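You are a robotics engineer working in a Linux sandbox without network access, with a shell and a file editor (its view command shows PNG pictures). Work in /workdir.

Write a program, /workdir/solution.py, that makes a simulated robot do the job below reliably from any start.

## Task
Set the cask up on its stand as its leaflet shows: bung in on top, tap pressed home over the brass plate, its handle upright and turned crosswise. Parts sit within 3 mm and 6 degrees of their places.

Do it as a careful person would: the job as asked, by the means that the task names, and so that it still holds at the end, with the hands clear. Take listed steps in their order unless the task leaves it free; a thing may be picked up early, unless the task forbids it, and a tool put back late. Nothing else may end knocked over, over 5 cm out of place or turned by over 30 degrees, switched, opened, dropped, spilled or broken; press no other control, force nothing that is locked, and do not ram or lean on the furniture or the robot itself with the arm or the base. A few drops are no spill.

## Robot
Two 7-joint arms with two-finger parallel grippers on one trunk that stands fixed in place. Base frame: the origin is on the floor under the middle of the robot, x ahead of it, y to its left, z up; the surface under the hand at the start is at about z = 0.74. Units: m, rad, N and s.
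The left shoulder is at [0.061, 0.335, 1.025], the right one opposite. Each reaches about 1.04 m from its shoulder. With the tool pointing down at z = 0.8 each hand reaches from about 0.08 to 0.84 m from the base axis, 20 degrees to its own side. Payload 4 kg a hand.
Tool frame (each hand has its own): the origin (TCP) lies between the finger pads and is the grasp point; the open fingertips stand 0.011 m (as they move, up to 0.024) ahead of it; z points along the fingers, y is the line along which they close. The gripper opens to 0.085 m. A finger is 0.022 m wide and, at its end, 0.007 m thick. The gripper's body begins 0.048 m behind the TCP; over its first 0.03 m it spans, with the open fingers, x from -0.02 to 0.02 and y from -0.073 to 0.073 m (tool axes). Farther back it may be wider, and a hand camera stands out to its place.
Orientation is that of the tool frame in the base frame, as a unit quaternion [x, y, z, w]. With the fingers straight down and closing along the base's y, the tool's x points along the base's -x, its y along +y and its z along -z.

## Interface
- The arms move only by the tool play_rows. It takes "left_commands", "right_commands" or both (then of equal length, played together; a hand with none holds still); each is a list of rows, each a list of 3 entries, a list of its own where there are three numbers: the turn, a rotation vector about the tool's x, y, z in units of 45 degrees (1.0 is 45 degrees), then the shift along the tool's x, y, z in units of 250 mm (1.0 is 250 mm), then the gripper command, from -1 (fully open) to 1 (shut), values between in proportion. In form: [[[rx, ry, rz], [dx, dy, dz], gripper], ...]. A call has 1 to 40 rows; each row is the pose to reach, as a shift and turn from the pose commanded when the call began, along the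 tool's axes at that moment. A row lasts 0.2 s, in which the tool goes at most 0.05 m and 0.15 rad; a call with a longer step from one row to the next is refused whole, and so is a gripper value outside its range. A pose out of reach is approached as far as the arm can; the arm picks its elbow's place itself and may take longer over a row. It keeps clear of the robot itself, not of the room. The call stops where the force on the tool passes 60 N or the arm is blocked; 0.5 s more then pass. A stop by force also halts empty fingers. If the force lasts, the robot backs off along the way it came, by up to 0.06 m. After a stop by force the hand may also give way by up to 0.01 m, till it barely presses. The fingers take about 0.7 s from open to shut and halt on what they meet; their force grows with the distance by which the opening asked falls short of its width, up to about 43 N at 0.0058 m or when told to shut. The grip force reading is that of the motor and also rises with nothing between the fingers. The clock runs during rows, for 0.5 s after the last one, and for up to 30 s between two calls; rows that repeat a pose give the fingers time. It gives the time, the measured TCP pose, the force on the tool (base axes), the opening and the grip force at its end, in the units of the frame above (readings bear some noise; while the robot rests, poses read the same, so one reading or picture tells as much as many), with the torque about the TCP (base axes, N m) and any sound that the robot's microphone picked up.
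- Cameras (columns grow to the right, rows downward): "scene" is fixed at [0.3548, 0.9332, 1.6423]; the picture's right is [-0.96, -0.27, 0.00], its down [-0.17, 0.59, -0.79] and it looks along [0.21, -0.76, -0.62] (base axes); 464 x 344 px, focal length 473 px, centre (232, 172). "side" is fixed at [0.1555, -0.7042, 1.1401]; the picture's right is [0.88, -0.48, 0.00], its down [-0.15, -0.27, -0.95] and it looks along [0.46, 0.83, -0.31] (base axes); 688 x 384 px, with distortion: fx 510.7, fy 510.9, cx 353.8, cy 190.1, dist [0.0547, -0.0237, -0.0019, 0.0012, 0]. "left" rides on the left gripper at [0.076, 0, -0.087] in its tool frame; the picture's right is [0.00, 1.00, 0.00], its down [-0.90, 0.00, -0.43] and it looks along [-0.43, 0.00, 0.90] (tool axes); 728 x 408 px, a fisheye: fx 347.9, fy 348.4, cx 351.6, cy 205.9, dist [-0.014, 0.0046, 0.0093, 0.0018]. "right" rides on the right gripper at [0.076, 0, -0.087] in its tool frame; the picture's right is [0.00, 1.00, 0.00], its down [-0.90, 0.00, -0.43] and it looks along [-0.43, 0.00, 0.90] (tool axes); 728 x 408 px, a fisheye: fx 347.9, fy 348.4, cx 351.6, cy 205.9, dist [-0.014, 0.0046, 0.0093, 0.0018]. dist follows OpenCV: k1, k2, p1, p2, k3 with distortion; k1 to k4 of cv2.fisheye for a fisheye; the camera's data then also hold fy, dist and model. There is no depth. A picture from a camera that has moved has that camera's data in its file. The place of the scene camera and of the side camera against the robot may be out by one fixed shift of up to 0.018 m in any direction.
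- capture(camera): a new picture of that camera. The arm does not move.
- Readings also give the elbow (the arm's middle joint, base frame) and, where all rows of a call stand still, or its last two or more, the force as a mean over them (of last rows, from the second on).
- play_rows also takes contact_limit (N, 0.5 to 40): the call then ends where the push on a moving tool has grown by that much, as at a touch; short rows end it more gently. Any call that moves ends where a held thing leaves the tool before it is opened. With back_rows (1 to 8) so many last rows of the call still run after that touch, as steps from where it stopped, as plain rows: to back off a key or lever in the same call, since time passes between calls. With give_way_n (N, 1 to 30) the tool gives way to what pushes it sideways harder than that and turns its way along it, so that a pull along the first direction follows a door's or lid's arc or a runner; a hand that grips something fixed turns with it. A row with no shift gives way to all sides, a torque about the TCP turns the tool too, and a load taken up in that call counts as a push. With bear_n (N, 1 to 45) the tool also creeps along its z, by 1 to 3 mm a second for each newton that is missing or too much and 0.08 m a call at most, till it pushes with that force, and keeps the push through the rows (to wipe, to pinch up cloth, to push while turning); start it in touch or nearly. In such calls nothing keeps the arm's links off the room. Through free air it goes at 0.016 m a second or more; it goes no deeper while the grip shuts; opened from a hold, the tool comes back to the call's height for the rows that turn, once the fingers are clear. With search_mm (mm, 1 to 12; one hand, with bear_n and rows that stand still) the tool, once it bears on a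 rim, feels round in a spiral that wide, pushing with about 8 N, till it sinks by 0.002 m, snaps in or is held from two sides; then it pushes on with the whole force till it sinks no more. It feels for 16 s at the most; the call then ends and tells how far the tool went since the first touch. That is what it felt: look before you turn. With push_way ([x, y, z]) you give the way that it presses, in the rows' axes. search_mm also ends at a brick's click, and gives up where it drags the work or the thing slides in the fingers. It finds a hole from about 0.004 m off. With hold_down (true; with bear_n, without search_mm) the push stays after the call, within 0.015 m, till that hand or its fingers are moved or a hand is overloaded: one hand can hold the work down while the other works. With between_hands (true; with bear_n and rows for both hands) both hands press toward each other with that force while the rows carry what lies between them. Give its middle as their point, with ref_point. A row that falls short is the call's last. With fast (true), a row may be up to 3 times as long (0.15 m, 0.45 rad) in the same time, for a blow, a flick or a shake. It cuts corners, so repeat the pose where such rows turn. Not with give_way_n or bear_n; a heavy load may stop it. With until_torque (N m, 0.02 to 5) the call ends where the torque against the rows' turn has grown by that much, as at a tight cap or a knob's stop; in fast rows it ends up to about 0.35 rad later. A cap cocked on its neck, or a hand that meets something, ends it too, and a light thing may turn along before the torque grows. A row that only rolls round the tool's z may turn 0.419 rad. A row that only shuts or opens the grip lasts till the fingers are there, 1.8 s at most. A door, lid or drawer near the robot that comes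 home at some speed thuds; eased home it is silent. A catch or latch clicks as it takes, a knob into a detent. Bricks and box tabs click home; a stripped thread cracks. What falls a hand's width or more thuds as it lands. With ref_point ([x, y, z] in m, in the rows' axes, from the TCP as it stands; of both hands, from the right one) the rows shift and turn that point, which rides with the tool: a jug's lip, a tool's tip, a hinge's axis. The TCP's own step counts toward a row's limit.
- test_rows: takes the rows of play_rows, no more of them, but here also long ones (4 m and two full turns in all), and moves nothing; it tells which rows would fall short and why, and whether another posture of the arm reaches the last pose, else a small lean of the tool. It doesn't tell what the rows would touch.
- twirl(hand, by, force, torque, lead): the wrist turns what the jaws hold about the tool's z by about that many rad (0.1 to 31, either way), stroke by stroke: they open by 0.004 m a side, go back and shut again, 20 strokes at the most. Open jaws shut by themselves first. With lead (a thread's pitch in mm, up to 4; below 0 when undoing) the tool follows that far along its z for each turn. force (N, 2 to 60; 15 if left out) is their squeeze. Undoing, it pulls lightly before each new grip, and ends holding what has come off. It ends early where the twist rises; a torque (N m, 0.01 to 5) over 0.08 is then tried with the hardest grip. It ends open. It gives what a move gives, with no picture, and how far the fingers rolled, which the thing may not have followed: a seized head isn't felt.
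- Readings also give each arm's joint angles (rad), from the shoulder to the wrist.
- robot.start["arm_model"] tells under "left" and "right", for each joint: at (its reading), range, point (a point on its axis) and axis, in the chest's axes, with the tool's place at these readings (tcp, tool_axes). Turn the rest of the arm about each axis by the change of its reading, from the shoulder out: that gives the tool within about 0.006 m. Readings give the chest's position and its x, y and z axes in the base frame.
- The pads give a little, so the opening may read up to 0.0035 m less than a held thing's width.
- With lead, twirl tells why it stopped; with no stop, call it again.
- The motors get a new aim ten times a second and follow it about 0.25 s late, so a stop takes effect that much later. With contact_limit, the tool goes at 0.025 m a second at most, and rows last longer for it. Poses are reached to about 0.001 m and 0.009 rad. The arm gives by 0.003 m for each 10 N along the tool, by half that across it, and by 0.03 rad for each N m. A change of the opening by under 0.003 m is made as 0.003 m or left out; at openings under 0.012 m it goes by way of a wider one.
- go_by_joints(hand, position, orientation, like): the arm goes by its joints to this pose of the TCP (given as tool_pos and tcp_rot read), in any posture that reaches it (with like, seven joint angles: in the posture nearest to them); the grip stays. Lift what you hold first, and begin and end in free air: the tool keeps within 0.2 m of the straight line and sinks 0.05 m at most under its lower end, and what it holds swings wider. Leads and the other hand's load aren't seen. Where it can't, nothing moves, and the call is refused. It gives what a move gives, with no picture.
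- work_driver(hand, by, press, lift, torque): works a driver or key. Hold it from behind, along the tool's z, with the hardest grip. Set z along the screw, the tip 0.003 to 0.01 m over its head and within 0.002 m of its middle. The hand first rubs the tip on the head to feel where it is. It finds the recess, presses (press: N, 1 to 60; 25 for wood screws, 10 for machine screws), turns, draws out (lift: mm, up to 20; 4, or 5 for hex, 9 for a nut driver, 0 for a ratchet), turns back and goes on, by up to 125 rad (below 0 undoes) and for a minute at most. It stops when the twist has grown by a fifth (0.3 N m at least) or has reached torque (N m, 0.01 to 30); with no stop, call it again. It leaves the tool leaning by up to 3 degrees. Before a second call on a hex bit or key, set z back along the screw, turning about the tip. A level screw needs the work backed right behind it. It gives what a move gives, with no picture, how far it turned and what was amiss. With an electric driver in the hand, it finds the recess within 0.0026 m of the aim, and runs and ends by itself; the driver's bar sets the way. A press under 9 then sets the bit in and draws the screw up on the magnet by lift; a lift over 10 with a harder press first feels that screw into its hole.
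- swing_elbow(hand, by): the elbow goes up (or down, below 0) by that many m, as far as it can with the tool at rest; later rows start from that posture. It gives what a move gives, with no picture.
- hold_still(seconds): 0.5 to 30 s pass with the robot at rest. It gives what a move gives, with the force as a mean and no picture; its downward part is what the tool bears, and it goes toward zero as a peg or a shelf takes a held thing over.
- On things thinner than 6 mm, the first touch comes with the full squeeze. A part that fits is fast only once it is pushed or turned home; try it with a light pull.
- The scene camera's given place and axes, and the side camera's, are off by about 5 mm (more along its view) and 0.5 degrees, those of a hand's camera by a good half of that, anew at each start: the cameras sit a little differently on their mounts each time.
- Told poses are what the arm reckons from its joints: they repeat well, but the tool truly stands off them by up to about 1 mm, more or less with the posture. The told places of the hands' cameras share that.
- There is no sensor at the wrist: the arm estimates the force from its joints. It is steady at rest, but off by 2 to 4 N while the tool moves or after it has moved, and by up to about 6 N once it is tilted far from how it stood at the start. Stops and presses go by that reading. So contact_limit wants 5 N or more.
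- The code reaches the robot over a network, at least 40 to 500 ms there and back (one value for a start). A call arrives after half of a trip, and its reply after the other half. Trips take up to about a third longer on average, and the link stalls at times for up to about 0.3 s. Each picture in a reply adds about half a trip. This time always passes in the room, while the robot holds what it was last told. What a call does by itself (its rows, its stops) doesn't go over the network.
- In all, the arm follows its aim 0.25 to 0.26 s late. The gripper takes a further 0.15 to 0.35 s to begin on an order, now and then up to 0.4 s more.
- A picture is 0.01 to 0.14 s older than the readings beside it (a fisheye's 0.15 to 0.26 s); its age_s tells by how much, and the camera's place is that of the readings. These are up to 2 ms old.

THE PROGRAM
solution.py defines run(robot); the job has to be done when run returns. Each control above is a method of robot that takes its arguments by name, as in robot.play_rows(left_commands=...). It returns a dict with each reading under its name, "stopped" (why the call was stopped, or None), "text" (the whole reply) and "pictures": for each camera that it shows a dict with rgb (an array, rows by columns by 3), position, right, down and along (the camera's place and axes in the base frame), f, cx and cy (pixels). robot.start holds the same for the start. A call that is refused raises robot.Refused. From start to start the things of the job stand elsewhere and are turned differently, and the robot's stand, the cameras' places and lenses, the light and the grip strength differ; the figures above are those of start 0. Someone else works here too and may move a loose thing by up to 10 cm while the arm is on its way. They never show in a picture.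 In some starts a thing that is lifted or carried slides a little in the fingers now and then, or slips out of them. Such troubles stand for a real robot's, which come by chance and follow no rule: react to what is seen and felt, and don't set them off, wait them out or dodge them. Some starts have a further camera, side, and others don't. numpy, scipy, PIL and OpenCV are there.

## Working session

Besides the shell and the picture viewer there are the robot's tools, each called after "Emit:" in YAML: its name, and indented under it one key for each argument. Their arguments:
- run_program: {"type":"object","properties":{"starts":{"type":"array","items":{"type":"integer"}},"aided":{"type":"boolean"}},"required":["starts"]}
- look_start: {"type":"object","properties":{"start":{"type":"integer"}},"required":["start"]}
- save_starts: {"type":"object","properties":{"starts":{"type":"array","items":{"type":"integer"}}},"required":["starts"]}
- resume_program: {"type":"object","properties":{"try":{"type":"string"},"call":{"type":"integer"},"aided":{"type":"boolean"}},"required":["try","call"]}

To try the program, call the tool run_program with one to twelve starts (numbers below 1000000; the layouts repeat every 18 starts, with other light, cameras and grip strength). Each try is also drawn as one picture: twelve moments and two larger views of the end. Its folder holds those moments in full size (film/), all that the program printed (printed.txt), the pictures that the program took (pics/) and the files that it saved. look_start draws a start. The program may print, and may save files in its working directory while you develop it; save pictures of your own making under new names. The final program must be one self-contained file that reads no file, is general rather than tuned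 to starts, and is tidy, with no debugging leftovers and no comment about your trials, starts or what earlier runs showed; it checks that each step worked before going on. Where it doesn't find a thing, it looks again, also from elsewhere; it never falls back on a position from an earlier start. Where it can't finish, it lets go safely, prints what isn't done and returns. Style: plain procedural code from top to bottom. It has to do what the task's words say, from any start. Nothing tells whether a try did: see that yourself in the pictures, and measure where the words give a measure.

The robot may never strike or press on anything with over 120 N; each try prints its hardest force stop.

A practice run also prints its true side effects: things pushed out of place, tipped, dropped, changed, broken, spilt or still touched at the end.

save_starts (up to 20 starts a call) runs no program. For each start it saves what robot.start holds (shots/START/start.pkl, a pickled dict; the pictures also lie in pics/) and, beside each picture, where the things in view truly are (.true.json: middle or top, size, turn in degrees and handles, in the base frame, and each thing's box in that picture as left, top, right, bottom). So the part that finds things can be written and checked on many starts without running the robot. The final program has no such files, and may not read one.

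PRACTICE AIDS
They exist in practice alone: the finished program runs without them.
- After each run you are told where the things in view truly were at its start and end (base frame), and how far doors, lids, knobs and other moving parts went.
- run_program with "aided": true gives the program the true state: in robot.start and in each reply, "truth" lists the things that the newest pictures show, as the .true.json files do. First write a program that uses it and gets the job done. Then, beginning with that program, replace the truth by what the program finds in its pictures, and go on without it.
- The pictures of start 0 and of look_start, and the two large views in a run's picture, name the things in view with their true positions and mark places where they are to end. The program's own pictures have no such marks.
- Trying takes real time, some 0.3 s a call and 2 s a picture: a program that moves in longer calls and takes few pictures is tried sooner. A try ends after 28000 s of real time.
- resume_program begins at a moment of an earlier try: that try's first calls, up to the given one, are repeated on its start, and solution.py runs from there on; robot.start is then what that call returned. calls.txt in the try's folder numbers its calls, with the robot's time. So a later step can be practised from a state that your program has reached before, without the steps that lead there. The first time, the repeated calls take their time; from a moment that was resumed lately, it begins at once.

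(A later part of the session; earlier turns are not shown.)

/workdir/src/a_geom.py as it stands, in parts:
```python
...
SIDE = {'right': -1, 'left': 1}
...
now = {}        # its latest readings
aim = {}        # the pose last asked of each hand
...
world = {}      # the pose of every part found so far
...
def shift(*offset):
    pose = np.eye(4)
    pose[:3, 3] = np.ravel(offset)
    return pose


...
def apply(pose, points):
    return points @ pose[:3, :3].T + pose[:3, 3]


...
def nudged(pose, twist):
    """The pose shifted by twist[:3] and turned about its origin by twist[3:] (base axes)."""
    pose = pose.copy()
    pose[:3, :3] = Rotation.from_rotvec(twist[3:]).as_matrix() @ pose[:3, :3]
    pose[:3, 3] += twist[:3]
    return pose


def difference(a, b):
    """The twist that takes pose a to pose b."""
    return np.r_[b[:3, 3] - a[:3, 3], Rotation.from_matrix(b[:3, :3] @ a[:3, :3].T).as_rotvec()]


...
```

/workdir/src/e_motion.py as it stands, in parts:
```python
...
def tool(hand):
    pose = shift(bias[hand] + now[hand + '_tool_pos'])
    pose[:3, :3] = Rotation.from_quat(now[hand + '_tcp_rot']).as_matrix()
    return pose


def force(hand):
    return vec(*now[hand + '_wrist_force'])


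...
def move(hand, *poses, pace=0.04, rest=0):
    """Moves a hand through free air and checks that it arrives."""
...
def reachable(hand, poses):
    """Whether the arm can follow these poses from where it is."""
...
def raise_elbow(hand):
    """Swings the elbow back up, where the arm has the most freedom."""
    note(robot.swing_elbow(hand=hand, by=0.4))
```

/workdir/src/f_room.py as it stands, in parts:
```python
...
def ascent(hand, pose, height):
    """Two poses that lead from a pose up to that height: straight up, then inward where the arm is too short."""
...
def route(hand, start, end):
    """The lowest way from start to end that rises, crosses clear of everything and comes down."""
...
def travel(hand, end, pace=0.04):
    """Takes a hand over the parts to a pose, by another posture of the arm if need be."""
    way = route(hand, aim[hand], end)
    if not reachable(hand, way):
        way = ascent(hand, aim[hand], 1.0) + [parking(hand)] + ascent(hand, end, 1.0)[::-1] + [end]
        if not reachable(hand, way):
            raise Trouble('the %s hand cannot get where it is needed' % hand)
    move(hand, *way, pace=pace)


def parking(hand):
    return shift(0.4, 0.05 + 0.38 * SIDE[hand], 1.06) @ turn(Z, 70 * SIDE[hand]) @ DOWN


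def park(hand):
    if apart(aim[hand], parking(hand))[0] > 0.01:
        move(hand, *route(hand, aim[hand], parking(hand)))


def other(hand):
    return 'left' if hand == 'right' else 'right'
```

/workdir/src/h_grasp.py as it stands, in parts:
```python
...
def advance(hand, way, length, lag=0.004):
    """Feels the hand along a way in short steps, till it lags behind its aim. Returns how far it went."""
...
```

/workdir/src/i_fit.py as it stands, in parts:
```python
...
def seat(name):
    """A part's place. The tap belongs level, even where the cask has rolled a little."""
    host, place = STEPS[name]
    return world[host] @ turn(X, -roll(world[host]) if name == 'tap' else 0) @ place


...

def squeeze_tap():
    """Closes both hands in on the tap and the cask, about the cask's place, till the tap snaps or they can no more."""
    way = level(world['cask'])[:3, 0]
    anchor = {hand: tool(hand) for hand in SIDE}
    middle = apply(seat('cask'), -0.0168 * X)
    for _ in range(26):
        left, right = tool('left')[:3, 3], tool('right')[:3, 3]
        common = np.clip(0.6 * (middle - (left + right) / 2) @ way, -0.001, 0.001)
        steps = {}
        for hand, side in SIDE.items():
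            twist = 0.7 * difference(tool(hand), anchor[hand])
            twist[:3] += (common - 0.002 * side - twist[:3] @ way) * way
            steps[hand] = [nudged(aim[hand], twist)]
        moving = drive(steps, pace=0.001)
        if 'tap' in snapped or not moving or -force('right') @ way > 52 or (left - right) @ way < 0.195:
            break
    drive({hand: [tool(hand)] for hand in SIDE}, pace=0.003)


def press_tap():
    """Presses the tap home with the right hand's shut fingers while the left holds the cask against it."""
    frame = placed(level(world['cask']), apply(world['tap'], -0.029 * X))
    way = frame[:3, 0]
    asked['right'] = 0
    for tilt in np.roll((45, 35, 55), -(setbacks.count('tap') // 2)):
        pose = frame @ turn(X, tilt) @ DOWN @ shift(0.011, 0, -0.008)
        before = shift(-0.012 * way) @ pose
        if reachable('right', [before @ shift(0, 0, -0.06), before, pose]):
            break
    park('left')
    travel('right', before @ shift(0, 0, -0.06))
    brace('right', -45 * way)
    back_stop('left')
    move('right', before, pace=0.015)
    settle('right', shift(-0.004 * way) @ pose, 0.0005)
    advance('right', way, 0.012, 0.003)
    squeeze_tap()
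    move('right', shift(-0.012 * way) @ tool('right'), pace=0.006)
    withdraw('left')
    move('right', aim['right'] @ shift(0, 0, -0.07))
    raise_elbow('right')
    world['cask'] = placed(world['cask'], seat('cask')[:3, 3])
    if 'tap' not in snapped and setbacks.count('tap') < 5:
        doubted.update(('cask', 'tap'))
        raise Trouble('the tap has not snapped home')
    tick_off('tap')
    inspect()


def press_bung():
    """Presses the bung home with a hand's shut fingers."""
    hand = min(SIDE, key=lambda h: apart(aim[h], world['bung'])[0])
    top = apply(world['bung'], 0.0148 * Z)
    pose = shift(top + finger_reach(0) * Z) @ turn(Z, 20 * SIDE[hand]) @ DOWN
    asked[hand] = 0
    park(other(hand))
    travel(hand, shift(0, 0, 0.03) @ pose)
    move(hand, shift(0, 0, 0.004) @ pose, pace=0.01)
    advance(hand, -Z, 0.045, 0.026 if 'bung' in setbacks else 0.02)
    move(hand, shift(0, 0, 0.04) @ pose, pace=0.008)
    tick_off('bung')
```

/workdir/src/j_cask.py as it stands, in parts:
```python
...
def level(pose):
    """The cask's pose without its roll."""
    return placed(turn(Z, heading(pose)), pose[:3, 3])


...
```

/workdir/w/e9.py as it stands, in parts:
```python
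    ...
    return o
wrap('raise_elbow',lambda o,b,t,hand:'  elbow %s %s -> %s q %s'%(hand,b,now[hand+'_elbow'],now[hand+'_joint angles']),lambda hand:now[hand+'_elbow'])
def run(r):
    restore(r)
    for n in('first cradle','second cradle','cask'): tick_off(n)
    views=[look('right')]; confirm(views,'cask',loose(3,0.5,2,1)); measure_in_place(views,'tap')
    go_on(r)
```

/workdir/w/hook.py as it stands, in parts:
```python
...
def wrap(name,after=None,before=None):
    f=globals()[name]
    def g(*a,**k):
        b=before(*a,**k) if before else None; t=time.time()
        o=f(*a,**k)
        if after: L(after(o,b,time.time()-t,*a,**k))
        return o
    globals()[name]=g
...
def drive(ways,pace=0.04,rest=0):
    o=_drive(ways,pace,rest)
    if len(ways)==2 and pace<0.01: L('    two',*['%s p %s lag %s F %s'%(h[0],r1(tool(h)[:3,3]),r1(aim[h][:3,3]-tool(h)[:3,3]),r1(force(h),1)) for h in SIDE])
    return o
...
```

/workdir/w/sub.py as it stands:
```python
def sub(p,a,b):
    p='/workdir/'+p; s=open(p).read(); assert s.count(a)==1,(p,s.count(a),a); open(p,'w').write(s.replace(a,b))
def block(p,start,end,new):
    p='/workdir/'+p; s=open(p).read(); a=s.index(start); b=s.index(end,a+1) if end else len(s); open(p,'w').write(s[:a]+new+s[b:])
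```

```bash
cd /workdir; python3 - <<'E'
exec(open('/workdir/w/sub.py').read())
p='src/i_fit.py'
block(p,'def squeeze_tap','def press_tap','''def onward(hand, anchor, way, step):
    """The next aim of a pressing hand: a step further along the way, and back toward the anchor's line."""
    twist = 0.7 * difference(tool(hand), anchor)
    twist[:3] += (step - twist[:3] @ way) * way
    return nudged(aim[hand], twist)


def squeeze_tap():
    """Closes both hands in on the tap and the cask, about the cask's place, till the tap snaps or they can no more."""
    way = level(world['cask'])[:3, 0]
    anchor = {hand: tool(hand) for hand in SIDE}
    middle = apply(seat('cask'), -0.0168 * X)
    for _ in range(26):
        left, right = tool('left')[:3, 3], tool('right')[:3, 3]
        common = np.clip(0.6 * (middle - (left + right) / 2) @ way, -0.001, 0.001)
        moving = drive({hand: [onward(hand, anchor[hand], way, common - 0.002 * side)]
                        for hand, side in SIDE.items()}, pace=0.001)
        if 'tap' in snapped or not moving or -force('right') @ way > 52 or (left - right) @ way < 0.195:
            break
    drive({hand: [tool(hand)] for hand in SIDE}, pace=0.003)


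''')
sub(p,"""    advance(hand, -Z, 0.045, 0.026 if 'bung' in setbacks else 0.02)
    move(hand, shift(0, 0, 0.04) @ pose, pace=0.008)
""","""    anchor, enough = tool(hand), force(hand)[2] + (44 if 'bung' in setbacks else 32)
    for _ in range(18):
        if not drive({hand: [onward(hand, anchor, -Z, 0.003)]}, pace=0.0015) or force(hand)[2] > enough:
            break
    move(hand, tool(hand), shift(0, 0, 0.04) @ pose, pace=0.006)
    world['bung'] = seat('bung')
""")
sub('src/f_room.py',"""        move(hand, *route(hand, aim[hand], parking(hand)))
""","""        move(hand, *route(hand, aim[hand], parking(hand)))
        if now[hand + '_elbow'][2] < 1.35:
            raise_elbow(hand)
""")
sub('src/f_room.py',"""    if not reachable(hand, way):
        way = ascent(hand, aim[hand], 1.0) + [parking(hand)] + ascent(hand, end, 1.0)[::-1] + [end]
        if not reachable(hand, way):
""","""    if not reachable(hand, way):
        park(hand)
        way = route(hand, aim[hand], end)
        if not reachable(hand, way):
""")
s=open('/workdir/w/hook.py').read()
s+='''
wrap('raise_elbow',lambda o,b,t,hand:'  elbow %s %s -> %s q %s'%(hand,b,now[hand+'_elbow'],now[hand+'_joint angles']),lambda hand:now[hand+'_elbow'])
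wrap('press_bung',lambda o,b,t:'BUNG pressed, max F %s'%max(FZ[-22:]))
FZ=[]
_note2=note
def note(r):
    _note2(r)
    if 'left_wrist_force' in r: FZ.append(max(r['right_wrist_force'][2],r['left_wrist_force'][2]))
'''
open('/workdir/w/hook.py','w').write(s)
E
w/mk.sh w/hook.py
```

```text
(no output)
```

Emit:
run_program:
  starts: [4,6,9,10,11,12,13,14,15,16,17,5]
  aided: true

```text
start 4: the program ran to its end; ended at 1165 s after 865 calls; force stops 1, the hardest at 60 N; side effects: none; picture: runs/029_start4/film.png
truly, at the start (base frame, m): cask cradle middle [0.589, -0.2, 0.781], turned -90.0 degrees; cask cradle middle [0.664, -0.2, 0.781], turned -90.0 degrees; small oak cask middle [0.559, 0.22, 0.803], turned -90.0 degrees; tap handle middle [0.732, -0.173, 0.765], turned -171.0 degrees; wooden bung middle [0.519, -0.279, 0.765], turned -152.0 degrees; wooden cask tap middle [0.47, -0.16, 0.761], turned -90.0 degrees; cask plinth middle [0.559, 0.0, 0.759], turned -90.0 degrees; cask work board middle [0.559, 0.0, 0.756], turned -90.0 degrees
truly, at the end (base frame, m): cask cradle middle [0.548, 0.0, 0.786], turned -90.0 degrees; cask cradle middle [0.628, 0.0, 0.786], turned -90.0 degrees; small oak cask middle [0.588, 0.001, 0.848], turned -90.0 degrees; tap handle middle [0.501, 0.0, 0.852], turned -90.0 degrees; wooden bung middle [0.587, 0.0, 0.902], turned -34.0 degrees; wooden cask tap middle [0.509, 0.001, 0.848], turned -90.0 degrees
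Trying again: the right arm was stopped: stopped in row 4 (right hand): the held thing left the tool; the commanded pose is now the measured one
Trying again: the right arm was stopped: stopped in row 4 (right hand): the force on the tool passed its limit at 60 N (the readings are from after the stop); the commanded pose is now the measured one
Trying again: the cask does not sit right
Trying again: the cask does not sit right
Trying again: the right arm was stopped: stopped in row 17 (right hand): the held thing left the tool; the commanded pose is now the measured one
Trying again: the bung is not where it was
Trying again: the right hand cannot get where it is needed
Trying again: the handle does not sit right
Trying again: the handle stands a little otherwise than planned
Trying again: the handle stands a little otherwise than planned
Trying again: the cask does not sit right
The cask is set up.
1164 s robot, 960 s real, done 6 setbacks ['first cradle', 'tap', 'cask', 'cask', 'bung', 'bung', 'bung', 'handle', 'handle', 'handle', 'cask']

start 6: the program ran to its end; ended at 1591 s after 1283 calls; force stops 0; side effects: none; picture: runs/029_start6/film.png
truly, at the start (base frame, m): cask cradle middle [0.589, -0.2, 0.781], turned -90.0 degrees; cask cradle middle [0.664, -0.2, 0.781], turned -90.0 degrees; small oak cask middle [0.559, 0.22, 0.803], turned -90.0 degrees; tap handle middle [0.453, -0.258, 0.775], turned -153.0 degrees; wooden bung middle [0.417, -0.205, 0.765], turned -74.0 degrees; wooden cask tap middle [0.47, -0.16, 0.761], turned -90.0 degrees; cask plinth middle [0.559, 0.0, 0.759], turned -90.0 degrees; cask work board middle [0.559, 0.0, 0.756], turned -90.0 degrees
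truly, at the end (base frame, m): cask cradle middle [0.549, 0.006, 0.786], turned -90.0 degrees; cask cradle middle [0.629, 0.005, 0.786], turned -90.0 degrees; small oak cask middle [0.589, 0.006, 0.848], turned -90.0 degrees; tap handle middle [0.502, 0.007, 0.852], turned -90.0 degrees; wooden bung middle [0.589, 0.003, 0.902], turned -30.0 degrees; wooden cask tap middle [0.511, 0.006, 0.848], turned -90.0 degrees; chocolate carton middle [0.484, 0.745, 0.75], turned -90.0 degrees
Trying again: the cask does not sit right
Trying again: the cask does not sit right
Trying again: the cask does not sit right
Trying again: the tap has not snapped home
Trying again: the tap has not snapped home
Trying again: the cask does not sit right
Trying again: the cask does not sit right
Trying again: the cask does not sit right
Trying again: the tap has not snapped home
Trying again: the tap has not snapped home
Trying again: the tap has not snapped home
The cask is set up.
1591 s robot, 1465 s real, done 6 setbacks ['cask', 'cask', 'cask', 'tap', 'tap', 'cask', 'cask', 'cask', 'tap', 'tap', 'tap']

start 9: the program ran to its end; ended at 669 s after 649 calls; force stops 0; side effects: none; picture: runs/029_start9/film.png
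truly, at the start (base frame, m): cask cradle middle [0.489, -0.25, 0.781], turned -90.0 degrees; cask cradle middle [0.564, -0.25, 0.781], turned -90.0 degrees; small oak cask middle [0.459, 0.17, 0.803], turned -90.0 degrees; tap handle middle [0.314, -0.067, 0.775], turned -109.0 degrees; wooden bung middle [0.605, -0.224, 0.765], turned -53.0 degrees; wooden cask tap middle [0.37, -0.21, 0.761], turned -90.0 degrees; cask plinth middle [0.459, -0.05, 0.759], turned -90.0 degrees; cask work board middle [0.459, -0.05, 0.756], turned -90.0 degrees; cask leaflet middle [0.827, 0.062, 0.873], turned -94.0 degrees
truly, at the end (base frame, m): cask cradle middle [0.45, -0.05, 0.786], turned -90.0 degrees; cask cradle middle [0.53, -0.05, 0.786], turned -90.0 degrees; small oak cask middle [0.489, -0.05, 0.848], turned -90.0 degrees; tap handle middle [0.314, -0.067, 0.775], turned -109.0 degrees; wooden bung middle [0.605, -0.224, 0.765], turned -53.0 degrees; wooden cask tap middle [0.37, -0.21, 0.761], turned -90.0 degrees; chocolate carton middle [0.384, 0.695, 0.75], turned -90.0 degrees; cask plinth middle [0.46, -0.05, 0.759], turned -90.0 degrees; sealed tea tin middle [0.504, 0.695, 0.751], turned -90.0 degrees; cask work board middle [0.459, -0.05, 0.756], turned -90.0 degrees
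Trying again: the cask does not sit right
Trying again: the cask does not sit right
Trying again: the cask does not sit right
Trying again: the cask does not sit right
Trying again: the cask does not sit right
Trying again: the cask does not sit right
Trying again: the cask does not sit right
Trying again: the cask does not sit right
Trying again: the cask does not sit right
Trying again: the cask does not sit right
Not done: cask, tap, handle, bung, last check
669 s robot, 675 s real, done 2 setbacks ['cask', 'cask', 'cask', 'cask', 'cask', 'cask', 'cask', 'cask', 'cask', 'cask']

start 10: the program ran to its end; ended at 640 s after 654 calls; force stops 0; side effects: none; picture: runs/029_start10/film.png
truly, at the start (base frame, m): cask cradle middle [0.589, -0.05, 0.781], turned -90.0 degrees; cask cradle middle [0.664, -0.05, 0.781], turned -90.0 degrees; small oak cask middle [0.559, 0.37, 0.803], turned -90.0 degrees; tap handle middle [0.572, -0.169, 0.775], turned 127.0 degrees; wooden bung middle [0.436, -0.174, 0.765], turned 91.0 degrees; wooden cask tap middle [0.47, -0.01, 0.761], turned -90.0 degrees; cask plinth middle [0.559, 0.15, 0.759], turned -90.0 degrees; cask work board middle [0.559, 0.15, 0.756], turned -90.0 degrees
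truly, at the end (base frame, m): cask cradle middle [0.55, 0.151, 0.786], turned -90.0 degrees; cask cradle middle [0.63, 0.15, 0.786], turned -90.0 degrees; small oak cask middle [0.588, 0.151, 0.848], turned -90.0 degrees; tap handle middle [0.572, -0.169, 0.775], turned 127.0 degrees; wooden bung middle [0.436, -0.174, 0.765], turned 91.0 degrees; wooden cask tap middle [0.47, -0.01, 0.761], turned -90.0 degrees; cask plinth middle [0.559, 0.15, 0.759], turned -90.0 degrees
Trying again: the cask does not sit right
Trying again: the cask does not sit right
Trying again: the cask does not sit right
Trying again: the cask does not sit right
Trying again: the cask does not sit right
Trying again: the cask does not sit right
Trying again: the cask does not sit right
Trying again: the cask does not sit right
Trying again: the cask does not sit right
Trying again: the cask does not sit right
Not done: cask, tap, handle, bung, last check
640 s robot, 650 s real, done 2 setbacks ['cask', 'cask', 'cask', 'cask', 'cask', 'cask', 'cask', 'cask', 'cask', 'cask']

start 11: the program ran to its end; ended at 560 s after 451 calls; force stops 0; side effects: none; picture: runs/029_start11/film.png
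truly, at the start (base frame, m): cask cradle middle [0.439, -0.2, 0.781], turned -90.0 degrees; cask cradle middle [0.514, -0.2, 0.781], turned -90.0 degrees; small oak cask middle [0.409, 0.22, 0.803], turned -90.0 degrees; tap handle middle [0.456, -0.345, 0.775], turned 94.0 degrees; wooden bung middle [0.553, -0.231, 0.765], turned 73.0 degrees; wooden cask tap middle [0.32, -0.16, 0.761], turned -90.0 degrees; cask plinth middle [0.409, 0.0, 0.759], turned -90.0 degrees; cask leaflet middle [0.718, -0.095, 0.873], turned -84.0 degrees; cask work board middle [0.409, 0.0, 0.756], turned -90.0 degrees
truly, at the end (base frame, m): cask cradle middle [0.398, 0.002, 0.786], turned -90.0 degrees; cask cradle middle [0.478, 0.002, 0.786], turned -90.0 degrees; small oak cask middle [0.439, 0.002, 0.848], turned -90.0 degrees; tap handle middle [0.352, 0.0, 0.852], turned -90.0 degrees; wooden bung middle [0.439, 0.003, 0.902], turned 117.0 degrees; wooden cask tap middle [0.361, 0.001, 0.848], turned -90.0 degrees; sealed tea tin middle [0.454, 0.745, 0.751], turned -90.0 degrees; chocolate carton middle [0.334, 0.745, 0.75], turned -90.0 degrees; cask plinth middle [0.407, 0.001, 0.759], turned -90.0 degrees
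Trying again: the right hand did not reach its pose
Trying again: the right arm was stopped: stopped in row 2 (left hand): the held thing left the tool; the commanded pose is now the measured one
The cask is set up.
560 s robot, 553 s real, done 6 setbacks ['tap', 'tap']

start 12: the program ran to its end; ended at 612 s after 458 calls; force stops 0; side effects: none; picture: runs/029_start12/film.png
truly, at the start (base frame, m): cask cradle middle [0.489, -0.1, 0.781], turned -90.0 degrees; cask cradle middle [0.564, -0.1, 0.781], turned -90.0 degrees; small oak cask middle [0.459, 0.32, 0.803], turned -90.0 degrees; tap handle middle [0.329, -0.17, 0.775], turned 121.0 degrees; wooden bung middle [0.381, -0.01, 0.765], turned -136.0 degrees; wooden cask tap middle [0.37, -0.06, 0.761], turned -90.0 degrees; cask plinth middle [0.459, 0.1, 0.759], turned -90.0 degrees; cask work board middle [0.459, 0.1, 0.756], turned -90.0 degrees; cask leaflet middle [0.81, 0.075, 0.873], turned -86.0 degrees
truly, at the end (base frame, m): cask cradle middle [0.449, 0.101, 0.786], turned -90.0 degrees; cask cradle middle [0.529, 0.101, 0.786], turned -90.0 degrees; small oak cask middle [0.488, 0.101, 0.848], turned -90.0 degrees; tap handle middle [0.401, 0.101, 0.852], turned -90.0 degrees; wooden bung middle [0.488, 0.102, 0.901], turned -92.0 degrees; wooden cask tap middle [0.41, 0.101, 0.848], turned -90.0 degrees; cask plinth middle [0.459, 0.101, 0.759], turned -90.0 degrees
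Trying again: the right arm was stopped: stopped in row 4 (right hand): the held thing left the tool; the commanded pose is now the measured one
Trying again: the right arm was stopped: stopped in row 4 (right hand): the held thing left the tool; the commanded pose is now the measured one
The cask is set up.
612 s robot, 572 s real, done 6 setbacks ['second cradle', 'second cradle']

start 13: the program ran to its end; ended at 1679 s after 1167 calls; force stops 0; side effects: none; picture: runs/029_start13/film.png
truly, at the start (base frame, m): cask cradle middle [0.589, -0.15, 0.781], turned -90.0 degrees; cask cradle middle [0.664, -0.15, 0.781], turned -90.0 degrees; small oak cask middle [0.559, 0.27, 0.803], turned -90.0 degrees; tap handle middle [0.629, -0.234, 0.775], turned -56.0 degrees; wooden bung middle [0.664, -0.056, 0.765], turned 64.0 degrees; wooden cask tap middle [0.47, -0.11, 0.761], turned -90.0 degrees; cask plinth middle [0.559, 0.05, 0.759], turned -90.0 degrees; cask work board middle [0.559, 0.05, 0.756], turned -90.0 degrees
truly, at the end (base frame, m): cask cradle middle [0.548, 0.052, 0.786], turned -90.0 degrees; cask cradle middle [0.627, 0.053, 0.786], turned -90.0 degrees; small oak cask middle [0.611, 0.053, 0.847], turned -90.0 degrees; tap handle middle [0.629, -0.234, 0.775], turned -56.0 degrees; wooden bung middle [0.664, -0.056, 0.765], turned 64.0 degrees; wooden cask tap middle [0.533, 0.053, 0.843], turned -90.0 degrees
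Trying again: the tap has not snapped home
Trying again: the tap is not well in its hole
Trying again: the left arm was stopped: stopped in row 2 (left hand): the held thing left the tool; the commanded pose is now the measured one
Trying again: the cask is not where it was
Trying again: the cask is nowhere to be seen
Trying again: the cask is nowhere to be seen
Trying again: the cask is nowhere to be seen
Trying again: the cask is nowhere to be seen
Trying again: the cask is nowhere to be seen
Trying again: the cask is nowhere to be seen
Trying again: the cask is nowhere to be seen
Trying again: the cask is nowhere to be seen
Trying again: the cask is nowhere to be seen
Trying again: the cask is nowhere to be seen
Not done: cask, handle, bung, last check
1679 s robot, 1263 s real, done 3 setbacks ['tap', 'tap', 'tap', 'handle', 'cask', 'cask', 'cask', 'cask', 'cask', 'cask', 'cask', 'cask', 'cask', 'cask']

start 14: the program ran to its end; ended at 354 s after 292 calls; force stops 0; side effects: none; picture: runs/029_start14/film.png
truly, at the start (base frame, m): cask cradle middle [0.589, -0.05, 0.781], turned -90.0 degrees; cask cradle middle [0.664, -0.05, 0.781], turned -90.0 degrees; small oak cask middle [0.559, 0.37, 0.803], turned -90.0 degrees; tap handle middle [0.415, 0.026, 0.775], turned 164.0 degrees; wooden bung middle [0.444, -0.203, 0.765], turned 86.0 degrees; wooden cask tap middle [0.47, -0.01, 0.761], turned -90.0 degrees; cask plinth middle [0.559, 0.15, 0.759], turned -90.0 degrees; cask work board middle [0.559, 0.15, 0.756], turned -90.0 degrees; cask leaflet middle [0.892, 0.224, 0.873], turned -87.0 degrees
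truly, at the end (base frame, m): cask cradle middle [0.553, 0.155, 0.793], turned -90.0 degrees; cask cradle middle [0.633, 0.15, 0.786], turned -89.0 degrees; small oak cask middle [0.555, 0.264, 0.803], turned 90.0 degrees; tap handle middle [0.415, 0.026, 0.775], turned 164.0 degrees; wooden bung middle [0.444, -0.203, 0.765], turned 86.0 degrees; wooden cask tap middle [0.47, -0.01, 0.761], turned -90.0 degrees
Trying again: the hands did not meet the cask
Trying again: the left hand did not reach its pose
Trying again: the left hand did not reach its pose
Trying again: the left hand did not reach its pose
Trying again: the hands did not meet the cask
Trying again: the right hand did not reach its pose
Trying again: the left hand did not reach its pose
Trying again: the hands did not meet the cask
Trying again: the right hand did not reach its pose
Trying again: the right hand did not reach its pose
the right hand did not reach its pose
the left hand did not reach its pose
Not done: cask, tap, handle, bung, last check
354 s robot, 389 s real, done 2 setbacks ['cask', 'cask', 'cask', 'cask', 'cask', 'cask', 'cask', 'cask', 'cask', 'cask']

start 15: the program ran to its end; ended at 609 s after 401 calls; force stops 0; side effects: none; picture: runs/029_start15/film.png
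truly, at the start (base frame, m): cask cradle middle [0.539, -0.15, 0.781], turned -90.0 degrees; cask cradle middle [0.614, -0.15, 0.781], turned -90.0 degrees; small oak cask middle [0.509, 0.27, 0.803], turned -90.0 degrees; tap handle middle [0.431, 0.149, 0.775], turned 13.0 degrees; wooden bung middle [0.364, -0.293, 0.765], turned 118.0 degrees; wooden cask tap middle [0.42, -0.11, 0.761], turned -90.0 degrees; cask plinth middle [0.509, 0.05, 0.759], turned -90.0 degrees; cask work board middle [0.509, 0.05, 0.756], turned -90.0 degrees; cask leaflet middle [0.856, -0.012, 0.873], turned -88.0 degrees
truly, at the end (base frame, m): cask cradle middle [0.499, 0.052, 0.786], turned -90.0 degrees; cask cradle middle [0.579, 0.051, 0.786], turned -90.0 degrees; small oak cask middle [0.538, 0.052, 0.848], turned -90.0 degrees; tap handle middle [0.451, 0.053, 0.852], turned 90.0 degrees; wooden bung middle [0.539, 0.053, 0.902], turned 162.0 degrees; wooden cask tap middle [0.46, 0.052, 0.848], turned -90.0 degrees
The cask is set up.
609 s robot, 571 s real, done 6 setbacks []

start 16: the program ran to its end; ended at 910 s after 573 calls; force stops 0; side effects: none; picture: runs/029_start16/film.png
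truly, at the start (base frame, m): cask cradle middle [0.539, -0.2, 0.781], turned -90.0 degrees; cask cradle middle [0.614, -0.2, 0.781], turned -90.0 degrees; small oak cask middle [0.509, 0.22, 0.803], turned -90.0 degrees; tap handle middle [0.401, -0.093, 0.775], turned -176.0 degrees; wooden bung middle [0.36, 0.019, 0.765], turned -85.0 degrees; wooden cask tap middle [0.42, -0.16, 0.761], turned -90.0 degrees; cask plinth middle [0.509, 0.0, 0.759], turned -90.0 degrees; cask work board middle [0.509, 0.0, 0.756], turned -90.0 degrees
truly, at the end (base frame, m): cask cradle middle [0.5, 0.001, 0.786], turned -90.0 degrees; cask cradle middle [0.58, 0.001, 0.786], turned -90.0 degrees; small oak cask middle [0.54, 0.001, 0.848], turned -90.0 degrees; tap handle middle [0.453, 0.001, 0.852], turned -91.0 degrees; wooden bung middle [0.54, 0.001, 0.902], turned 34.0 degrees; wooden cask tap middle [0.462, 0.001, 0.848], turned -90.0 degrees; chocolate carton middle [0.434, 0.745, 0.75], turned -90.0 degrees
Trying again: the right arm was stopped: stopped in row 3 (right hand): the held thing left the tool; the commanded pose is now the measured one
Trying again: the bung has slid too far in the fingers
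The cask is set up.
910 s robot, 769 s real, done 6 setbacks ['bung', 'bung']

start 17: the program ran to its end; ended at 393 s after 400 calls; force stops 0; side effects: none; picture: runs/029_start17/film.png
truly, at the start (base frame, m): cask cradle middle [0.589, -0.05, 0.781], turned -90.0 degrees; cask cradle middle [0.664, -0.05, 0.781], turned -90.0 degrees; small oak cask middle [0.559, 0.37, 0.803], turned -90.0 degrees; tap handle middle [0.494, -0.227, 0.775], turned 125.0 degrees; wooden bung middle [0.545, -0.129, 0.765], turned 125.0 degrees; wooden cask tap middle [0.47, -0.01, 0.761], turned -90.0 degrees; cask plinth middle [0.559, 0.15, 0.759], turned -90.0 degrees; cask work board middle [0.559, 0.15, 0.756], turned -90.0 degrees
truly, at the end (base frame, m): cask cradle middle [0.549, 0.165, 0.793], turned -89.0 degrees; cask cradle middle [0.629, 0.152, 0.786], turned -90.0 degrees; small oak cask middle [0.559, 0.37, 0.803], turned -90.0 degrees; tap handle middle [0.494, -0.227, 0.775], turned 125.0 degrees; wooden bung middle [0.545, -0.129, 0.765], turned 125.0 degrees; wooden cask tap middle [0.47, -0.01, 0.761], turned -90.0 degrees; cask plinth middle [0.56, 0.151, 0.759], turned -90.0 degrees; cask work board middle [0.559, 0.15, 0.756], turned -90.0 degrees
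Trying again: the right arm was stopped: stopped in row 4 (right hand): the held thing left the tool; the commanded pose is now the measured one
Trying again: the hands did not meet the cask
Trying again: the left hand did not reach its pose
Trying again: the left hand did not reach its pose
Trying again: the left hand did not reach its pose
Trying again: the left hand did not reach its pose
Trying again: the left hand did not reach its pose
Trying again: the left hand did not reach its pose
Trying again: the left hand did not reach its pose
Trying again: the left hand did not reach its pose
Trying again: the left hand did not reach its pose
the right hand did not reach its pose
the left hand did not reach its pose
Not done: cask, tap, handle, bung, last check
392 s robot, 391 s real, done 2 setbacks ['second cradle', 'cask', 'cask', 'cask', 'cask', 'cask', 'cask', 'cask', 'cask', 'cask', 'cask']

start 5: the program ran to its end; ended at 499 s after 425 calls; force stops 0; side effects: none; picture: runs/029_start5/film.png
truly, at the start (base frame, m): cask cradle middle [0.489, -0.15, 0.781], turned -90.0 degrees; cask cradle middle [0.564, -0.15, 0.781], turned -90.0 degrees; small oak cask middle [0.459, 0.27, 0.803], turned -90.0 degrees; tap handle middle [0.607, -0.23, 0.756], turned -87.0 degrees; wooden bung middle [0.341, -0.278, 0.765], turned -14.0 degrees; wooden cask tap middle [0.37, -0.11, 0.761], turned -90.0 degrees; cask plinth middle [0.459, 0.05, 0.759], turned -90.0 degrees; cask work board middle [0.459, 0.05, 0.756], turned -90.0 degrees; cask leaflet middle [0.828, 0.113, 0.873], turned -85.0 degrees
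truly, at the end (base frame, m): cask cradle middle [0.448, 0.051, 0.786], turned -90.0 degrees; cask cradle middle [0.529, 0.051, 0.786], turned -90.0 degrees; small oak cask middle [0.489, 0.051, 0.848], turned -90.0 degrees; tap handle middle [0.496, -0.214, 0.756], turned -139.0 degrees; wooden bung middle [0.341, -0.278, 0.765], turned -14.0 degrees; wooden cask tap middle [0.411, 0.052, 0.848], turned -90.0 degrees
Trying again: the right arm was stopped: stopped in row 6 (right hand): the held thing left the tool; the commanded pose is now the measured one
Trying again: the right hand did not reach its pose
Trying again: the right hand did not reach its pose
Trying again: the right hand did not reach its pose
Trying again: the right hand did not reach its pose
Trying again: the handle is not where it was
Trying again: the right hand did not reach its pose
Trying again: the right hand did not reach its pose
Trying again: the right hand did not reach its pose
Trying again: the right hand did not reach its pose
Not done: handle, bung, last check
499 s robot, 526 s real, done 4 setbacks ['handle', 'handle', 'handle', 'handle', 'handle', 'handle', 'handle', 'handle', 'handle', 'handle']
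```

```bash
cd /workdir; cat > w/c.sh <<'E'
#!/bin/bash
sed 's/, / /g; s/ True//; s/-0\.0\b/0/g; s/\b0\.0\b/0/g; s/; the commanded.*//; s/Trying again: //' | cut -c1-${1:-140}
E
chmod +x w/c.sh; for s in 9 10 6; do echo == $s; grep -B4 "cask does not sit" runs/029_start$s/log.txt | grep -e "refit cask" -e "MISFIT cask" | w/c.sh | head -10; done; grep -h PRESS runs/029_start*/log.txt | w/c.sh
```

```text
== 9
237   refit cask v[37 38] 0.93 d [1.0 -1.1 -0.2] [-8.9 0.7 -0.5] err [0.8 -1.3 0] tilt 90
237 MISFIT cask 0.4 mm 8.4 deg [0.3 0 -0.1]
284   refit cask v[51 52] 0.95 d [0.2 0 -0.2] [2.2 -0.2 -0.2] err [-0.1 -1.4 -0.3] tilt 90
284 MISFIT cask 1.0 mm 2.7 deg [0.7 -0.7 -0.1]
332   refit cask v[65 66] 0.90 d [0.6 -0.8 0.1] [-7.4 0.2 -0.4] err [0.2 -2.0 0] tilt 90
332 MISFIT cask 1.0 mm 7.9 deg [0.9 0.2 0.1]
378   refit cask v[79 80] 0.96 d [0 -0.9 0.1] [2.6 -0.3 -0.2] err [0.4 -2.3 -0.2] tilt 90
378 MISFIT cask 0.5 mm 3.0 deg [0.4 -0.3 0.2]
426   refit cask v[93 94] 0.92 d [0.7 -0.9 -0.2] [-8.3 0.5 -0.1] err [0.8 -2.1 -0.1] tilt 90
426 MISFIT cask 1.2 mm 10.8 deg [1.2 0 -0.1]
== 10
224   refit cask v[37 38] 0.95 d [0.1 -0.4 0.1] [-2.2 -0.5 0] err [0 -0.2 0.1] tilt 90
224 MISFIT cask 0.3 mm 2.6 deg [-0.2 0.2 0.2]
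269   refit cask v[51 52] 0.96 d [-0.2 0.6 -0.2] [-12.2 0.2 0] err [0.1 0.5 0] tilt 90
269 MISFIT cask 1.1 mm 12.8 deg [-1.1 -0.2 -0.1]
315   refit cask v[65 66] 0.96 d [-0.2 0 0] [10.4 -0.6 -0.1] err [-0.3 -0.4 -0.1] tilt 90
315 MISFIT cask 0.7 mm 9.5 deg [0.6 -0.3 0.1]
360   refit cask v[79 80] 0.96 d [-0.6 -0.1 -0.1] [-5.9 -0.8 -0.5] err [-0.2 0.6 0.2] tilt 90
360 MISFIT cask 0.6 mm 6.6 deg [-0.6 0 -0.1]
403   refit cask v[93 94] 0.95 d [-0.1 -0.1 0.1] [1.7 -0.5 -0.2] err [0.1 -0.3 0.1] tilt 90
403 MISFIT cask 0.6 mm 2.6 deg [-0.3 -0.6 0.2]
== 6
252   refit cask v[37 38] 0.82 d [-1.0 0.2 0.2] [2.6 -1.6 -0.7] err [-0.6 0.4 0] tilt 90
252 MISFIT cask 1.0 mm 2.5 deg [-1.0 -0.1 0.2]
302   refit cask v[51 52] 0.82 d [0 2.4 0.1] [-3.2 -0.7 -0.3] err [0 0.6 0] tilt 90
302 MISFIT cask 1.3 mm 3.2 deg [0.3 1.2 0.3]
352   refit cask v[65 66] 0.83 d [-0.5 -0.7 0.2] [2.3 -0.6 -0.5] err [-0.2 0.5 0] tilt 90
352 MISFIT cask 1.0 mm 2.4 deg [-1.0 -0.3 0.3]
750   refit cask v[116 117] 0.85 d [0 1.2 0] [-2.3 -0.6 -0.6] err [-1.0 0.4 -0.3] tilt 90
750 MISFIT cask 1.1 mm 1.8 deg [0.6 0.9 0.2]
799   refit cask v[130 131] 0.83 d [-0.3 -0.3 0.1] [2.6 -0.3 -0.5] err [-1.2 0.3 -0.2] tilt 90
799 MISFIT cask 1.0 mm 2.6 deg [-0.7 -0.5 0.2]
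340 PRESS snap False forces [(-29 33) (-29 35) (-31 36) (-1 2) (-2 2)] cap ([247 30] [46 47])
386 PRESS snap forces [(-23 28) (-25 31) (-27 34) (-31 36) (-1 0)] cap ([864 39] [42 46])
423 PRESS snap forces [(-20 22) (-22 24) (-26 27) (-28 30) (1 0)] cap ([433 211] [40 44])
326 PRESS snap False forces [(-27 28) (-26 28) (-28 28) (-2 2) (-2 2)] cap ([82 61] [349 29])
454 PRESS snap forces [(-31 34) (-34 38) (-35 39) (-37 38) (-3 2)] cap ([68 57] [44 38])
492 PRESS snap forces [(-10 12) (-1 2)] cap ([67 57] [42 39])
397 PRESS snap forces [(-16 18) (-19 20) (-22 24) (-25 26) (-4 4)] cap ([97 324] [131 30])
437 PRESS snap forces [(-13 12) (-15 14) (-17 18) (-19 18) (-2 1)] cap ([115 64] [141 30])
464 PRESS snap forces [(-10 15) (-13 17) (-15 19) (-18 22) (-1 4)] cap ([65 63] [238 29])
338 PRESS snap forces [(-20 25) (-23 29) (-26 32) (-28 33) (-1 0)] cap ([8206 1995] [40 45])
526 PRESS snap False forces [(-31 28) (-32 29) (-33 29) (-4 2) (-5 2)] cap ([61 73] [246 29])
655 PRESS snap False forces [(-28 30) (-29 30) (-30 30) (-6 4) (-5 3)] cap ([74 54] [271 29])
993 PRESS snap False forces [(-32 34) (-32 34) (-33 35) (-3 3) (-4 3)] cap ([63 56] [71 32])
1125 PRESS snap False forces [(-27 28) (-28 28) (-30 28) (-5 3) (-5 3)] cap ([66 56] [263 29])
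1316 PRESS snap False forces [(-31 30) (-32 30) (-34 30) (-4 3) (-5 3)] cap ([66 60] [256 29])
1407 PRESS snap forces [(-35 34) (-35 34) (-38 36) (-38 36) (-6 4)] cap ([71 58] [62 33])
```

```bash
cd /workdir; for s in 14 17; do echo == $s; grep -B14 -m1 "did not meet" runs/029_start$s/log.txt | w/c.sh 150 | sed -n '1,4p;8p;12,15p'; done; echo == 10; grep -m14 "    two" runs/029_start10/log.txt | w/c.sh 150 | sed -n '1p;3p;5p;7p';  grep elbow runs/029_start{14,17,10}/log.txt | w/c.sh 170 | head
```

```text
== 14
169 MISFIT cask 226.4 mm 0.4 deg [-30.0 220.0 -44.3]
169 MISFIT cask 226.4 mm 0.4 deg [-30.0 220.0 -44.3]
174   refit cask v[23 24] 0.96 d [4.0 -0.5 0.4] [-0.5 -0.2 0.1] err [5.3 0 0.7] tilt 90
178   refit cask v[25 26] 0.96 d [-0.5 0.2 0.4] [0 0 0] err [4.8 0.2 1.2] tilt 90
194     two r p [553.9 109.5 802.0] lag [72.5 196.6 -35.1] F [-1.8 0.1 5.9] l p [536.6 500.0 869.2] lag [212.4 -65.5 -436.7] F [-1.2 -0.5 -0.2]
200     two r p [558.8 110.7 799.1] lag [101.5 207.5 -43.8] F [-6.8 -1.8 7.7] l p [551.4 508.2 837.0] lag [283.5 -85.4 -634.9] F [-0.7 -0.4 0.6]
202     two r p [559.5 111.2 798.8] lag [107.1 210.1 -44.9] F [-8.3 -2.1 9.1] l p [555.0 512.1 827.0] lag [292.4 -92.3 -664.2] F [-1.3 -0.8 0]
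203     two r p [561.5 112.7 797.9] lag [110.7 211.6 -45.1] F [-8.7 -2.4 9.9] l p [559.0 512.9 816.8] lag [297.3 -96.1 -683.3] F [-1.9 -0.1 0.2]
203 PRINT the hands did not meet the cask
== 17
251 MISFIT cask 225.8 mm 0.2 deg [-29.9 219.3 -44.7]
251 MISFIT cask 225.8 mm 0.2 deg [-29.9 219.3 -44.7]
257   refit cask v[28 29] 0.94 d [2.8 -0.8 0.4] [-0.3 -0.3 0] err [2.2 -1.3 0.9] tilt 90
263   refit cask v[30 31] 0.95 d [-0.3 0.7 0.5] [0 -0.1 0] err [2.0 -0.6 1.5] tilt 90
279     two r p [550.8 107.9 802.5] lag [69.8 196.8 -36.5] F [-2.2 0.2 4.8] l p [535.3 500.9 867.4] lag [207.6 -68.2 -431.7] F [1.5 -1.0 -0.9]
286     two r p [557.5 108.5 798.3] lag [93.3 208.2 -43.8] F [-3.5 -0.8 3.8] l p [549.5 512.6 833.8] lag [275.3 -91.9 -620.0] F [-0.8 0.6 0]
288     two r p [558.0 108.8 798.3] lag [96.5 210.9 -44.2] F [-5.1 -1.1 4.7] l p [551.7 515.4 826.5] lag [284.9 -97.7 -648.6] F [-0.9 1.1 -0.6]
290     two r p [558.3 110.0 797.7] lag [99.5 212.7 -43.9] F [-6.8 -2.0 5.7] l p [555.0 515.3 819.5] lag [291.1 -100.6 -670.1] F [0.1 -1.6 -1.1]
290 PRINT the hands did not meet the cask
== 10
183     two r p [558.8 297.1 797.5] lag [0.1 0.2 -0.1] F [-1.3 -1.1 1.0] l p [558.9 442.6 797.6] lag [-0.2 0.6 -0.2] F [-2.5 2.8 -0.2]
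185     two r p [559.6 298.8 796.6] lag [-0.9 4.5 1.2] F [-3.2 -8.6 1.9] l p [558.7 442.2 797.3] lag [-0.1 -5.0 0.2] F [-2.6 9.8 -0.6]
187     two r p [559.9 299.1 796.0] lag [-3.0 10.2 4.2] F [-3.3 -16.7 1.3] l p [558.8 442.1 797.9] lag [-0.3 -10.9 -0.6] F [-2.5 16.3 -0.9]
191     two r p [559.4 298.7 878.5] lag [-4.1 9.8 5.6] F [-0.8 -15.3 -1.7] l p [558.0 441.6 877.0] lag [0.5 -11.1 1.7] F [-1.2 17.4 -3.9]
runs/029_start14/log.txt:15   elbow left [0.314 0.1361 1.299] -> [0.313 0.137 1.3] q [0.698 0.845 2.037 1.719 -0.761 1.808 -3.058]
runs/029_start14/log.txt:109   elbow left [0.3249 0.1341 1.2869] -> [0.3161 0.1339 1.295] q [0.698 0.86 2.056 1.724 -0.763 1.826 -3.044]
runs/029_start14/log.txt:160   elbow left [0.3109 0.1361 1.3019] -> [0.3109 0.1349 1.301] q [0.707 0.84 2.04 1.724 -0.752 1.808 -3.06]
runs/029_start17/log.txt:19   elbow left [0.314 0.1371 1.2989] -> [0.314 0.1368 1.2999] q [0.696 0.845 2.037 1.719 -0.761 1.81 -3.061]
runs/029_start17/log.txt:134   elbow left [0.3268 0.1341 1.2851] -> [0.3159 0.134 1.2959] q [0.698 0.859 2.056 1.726 -0.766 1.819 -3.044]
runs/029_start17/log.txt:241   elbow left [0.3129 0.1358 1.3001] -> [0.3129 0.135 1.299] q [0.703 0.846 2.042 1.719 -0.756 1.81 -3.063]
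```

```bash
cd /workdir; echo == 5; awk '/left the tool/{f=1} f' runs/029_start5/log.txt | grep -v "reach .* True" | w/c.sh 150 | head -14; echo == 4; grep -B9 -A3 "passed its limit" runs/029_start4/log.txt | w/c.sh 150 | head -16;  echo == 11; grep -B6 -A3 "did not reach" runs/029_start11/log.txt | w/c.sh 150
```

```text
== 5
379     !! 298 ['heard: thud' 'stopped in row 6 (right hand): the held thing left the tool
381 PRINT the right arm was stopped: stopped in row 6 (right hand): the held thing left the tool
398   refit handle v[51 52 53] False 0.11 d [0 0 0] [0 0 0] err [29.0 3.0 155.3] tilt 180
398   search handle: 0.89 (3 views 5s)
398 plan handle 0s none
398 plan handle 0s none
398 plan handle 4s none
398   reach right right hand would fall short: row 2 3 4 5 (row 2: joint 6 at its end (1 is at the shoulder); short by 0.045 m and 0.367 rad; another 
398   reach right right hand would fall short: row 2 3 4 5 6 (row 2: joint 6 at its end (1 is at the shoulder); short by 0.045 m and 0.367 rad; anothe
398   reach right right hand would fall short: row 2 3 4 5 (row 2: joint 6 at its end (1 is at the shoulder); short by 0.045 m and 0.367 rad; another 
398   reach right right hand would fall short: row 2 3 4 5 (row 2: joint 6 at its end (1 is at the shoulder); short by 0.045 m and 0.367 rad; another 
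398   reach right right hand would fall short: row 2 3 4 5 6 (row 2: joint 6 at its end (1 is at the shoulder); short by 0.045 m and 0.367 rad; anothe
398   reach right right hand would fall short: row 2 3 4 5 (row 2: joint 6 at its end (1 is at the shoulder); short by 0.045 m and 0.367 rad; another 
398   reach right right hand would fall short: row 2 3 4 5 (row 2: joint 6 at its end (1 is at the shoulder); short by 0.045 m and 0.367 rad; another 
== 4
302     two r p [586.8 -82.1 835.7] lag [-0.1 0.4 -0.1] F [1.5 0.9 -2.3] l p [589.0 81.3 841.7] lag [-0.2 -0.4 -0.3] F [-0.1 -1.8 -1.8]
307   refit cask v[42 43] 0.85 d [0.3 0.2 -0.4] [2.1 -0.2 -0.1] err [-0.1 0 -0.2] tilt 90
307   refit plinth v[42 43] 0.70 d [0.4 -0.8 -0.1] [0 0 0.2] err [-0.8 -1.5 0] tilt 0
307 MISFIT cask 1.4 mm 2.2 deg [0.1 1.3 -0.3]
307   reach right
307 plan tap 1s right open 38 hold [-22.0 0 18.7] pick yaw 0 [-0.3 -0.1] goal yaw -0 [0 -0.1]
312   reach right
318   refit tap v[44] 0.96 d [0.2 -0.3 0.1] [0.1 -0.3 -0.1] err [0 -0.5 -0.1] tilt 90
321   refit tap v[44 45] 0.96 d [0.2 0.1 -0.4] [0.1 -0.1 0] err [0.2 -0.5 -0.5] tilt 90
328     !! 230 ['stopped in row 4 (right hand): the force on the tool passed its limit at 60 N (the readings are from after the stop)
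329 PRINT the right arm was stopped: stopped in row 4 (right hand): the force on the tool passed its limit at 60 N (the readings are from after the st
329     !! 231 ['stopped in row 1 (right hand): the held thing left the tool
334   reach right
338   reach right
== 11
286 SEATED tap B [409 1] y-90 | cask[32 0 848] y-90 t90 tap[-48 0 847] y-90 t93
286   reach right right hand would fall short: row 1 2 3 (row 1: joint 3 7 at its end (1 is at the shoulder); short by 0.057 m and 0.419 rad; another 
286   reach right right hand would fall short: row 1 2 3 (row 1: joint 3 7 at its end (1 is at the shoulder); short by 0.04 m and 0.244 rad; another p
286   reach right right hand would fall short: row 1 2 3 (row 1: joint 3 7 at its end (1 is at the shoulder); short by 0.072 m and 0.593 rad; another 
286   reach right right hand would fall short: row 3 4 5 (row 3: joint 3 7 at its end (1 is at the shoulder); short by 0.053 m and 0.559 rad; another 
290   reach right
293 PRINT the right hand did not reach its pose
295   reach right right hand would fall short: row 1 2 3 (row 1: joint 7 at its end (1 is at the shoulder); short by 0.185 m and 0.419 rad; another po
295   reach right right hand would fall short: row 1 2 3 (row 1: joint 7 at its end (1 is at the shoulder); short by 0.181 m and 0.384 rad; another po
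295   reach right right hand would fall short: row 1 2 (row 1: joint 7 at its end (1 is at the shoulder); short by 0.194 m and 0.506 rad; another post
```

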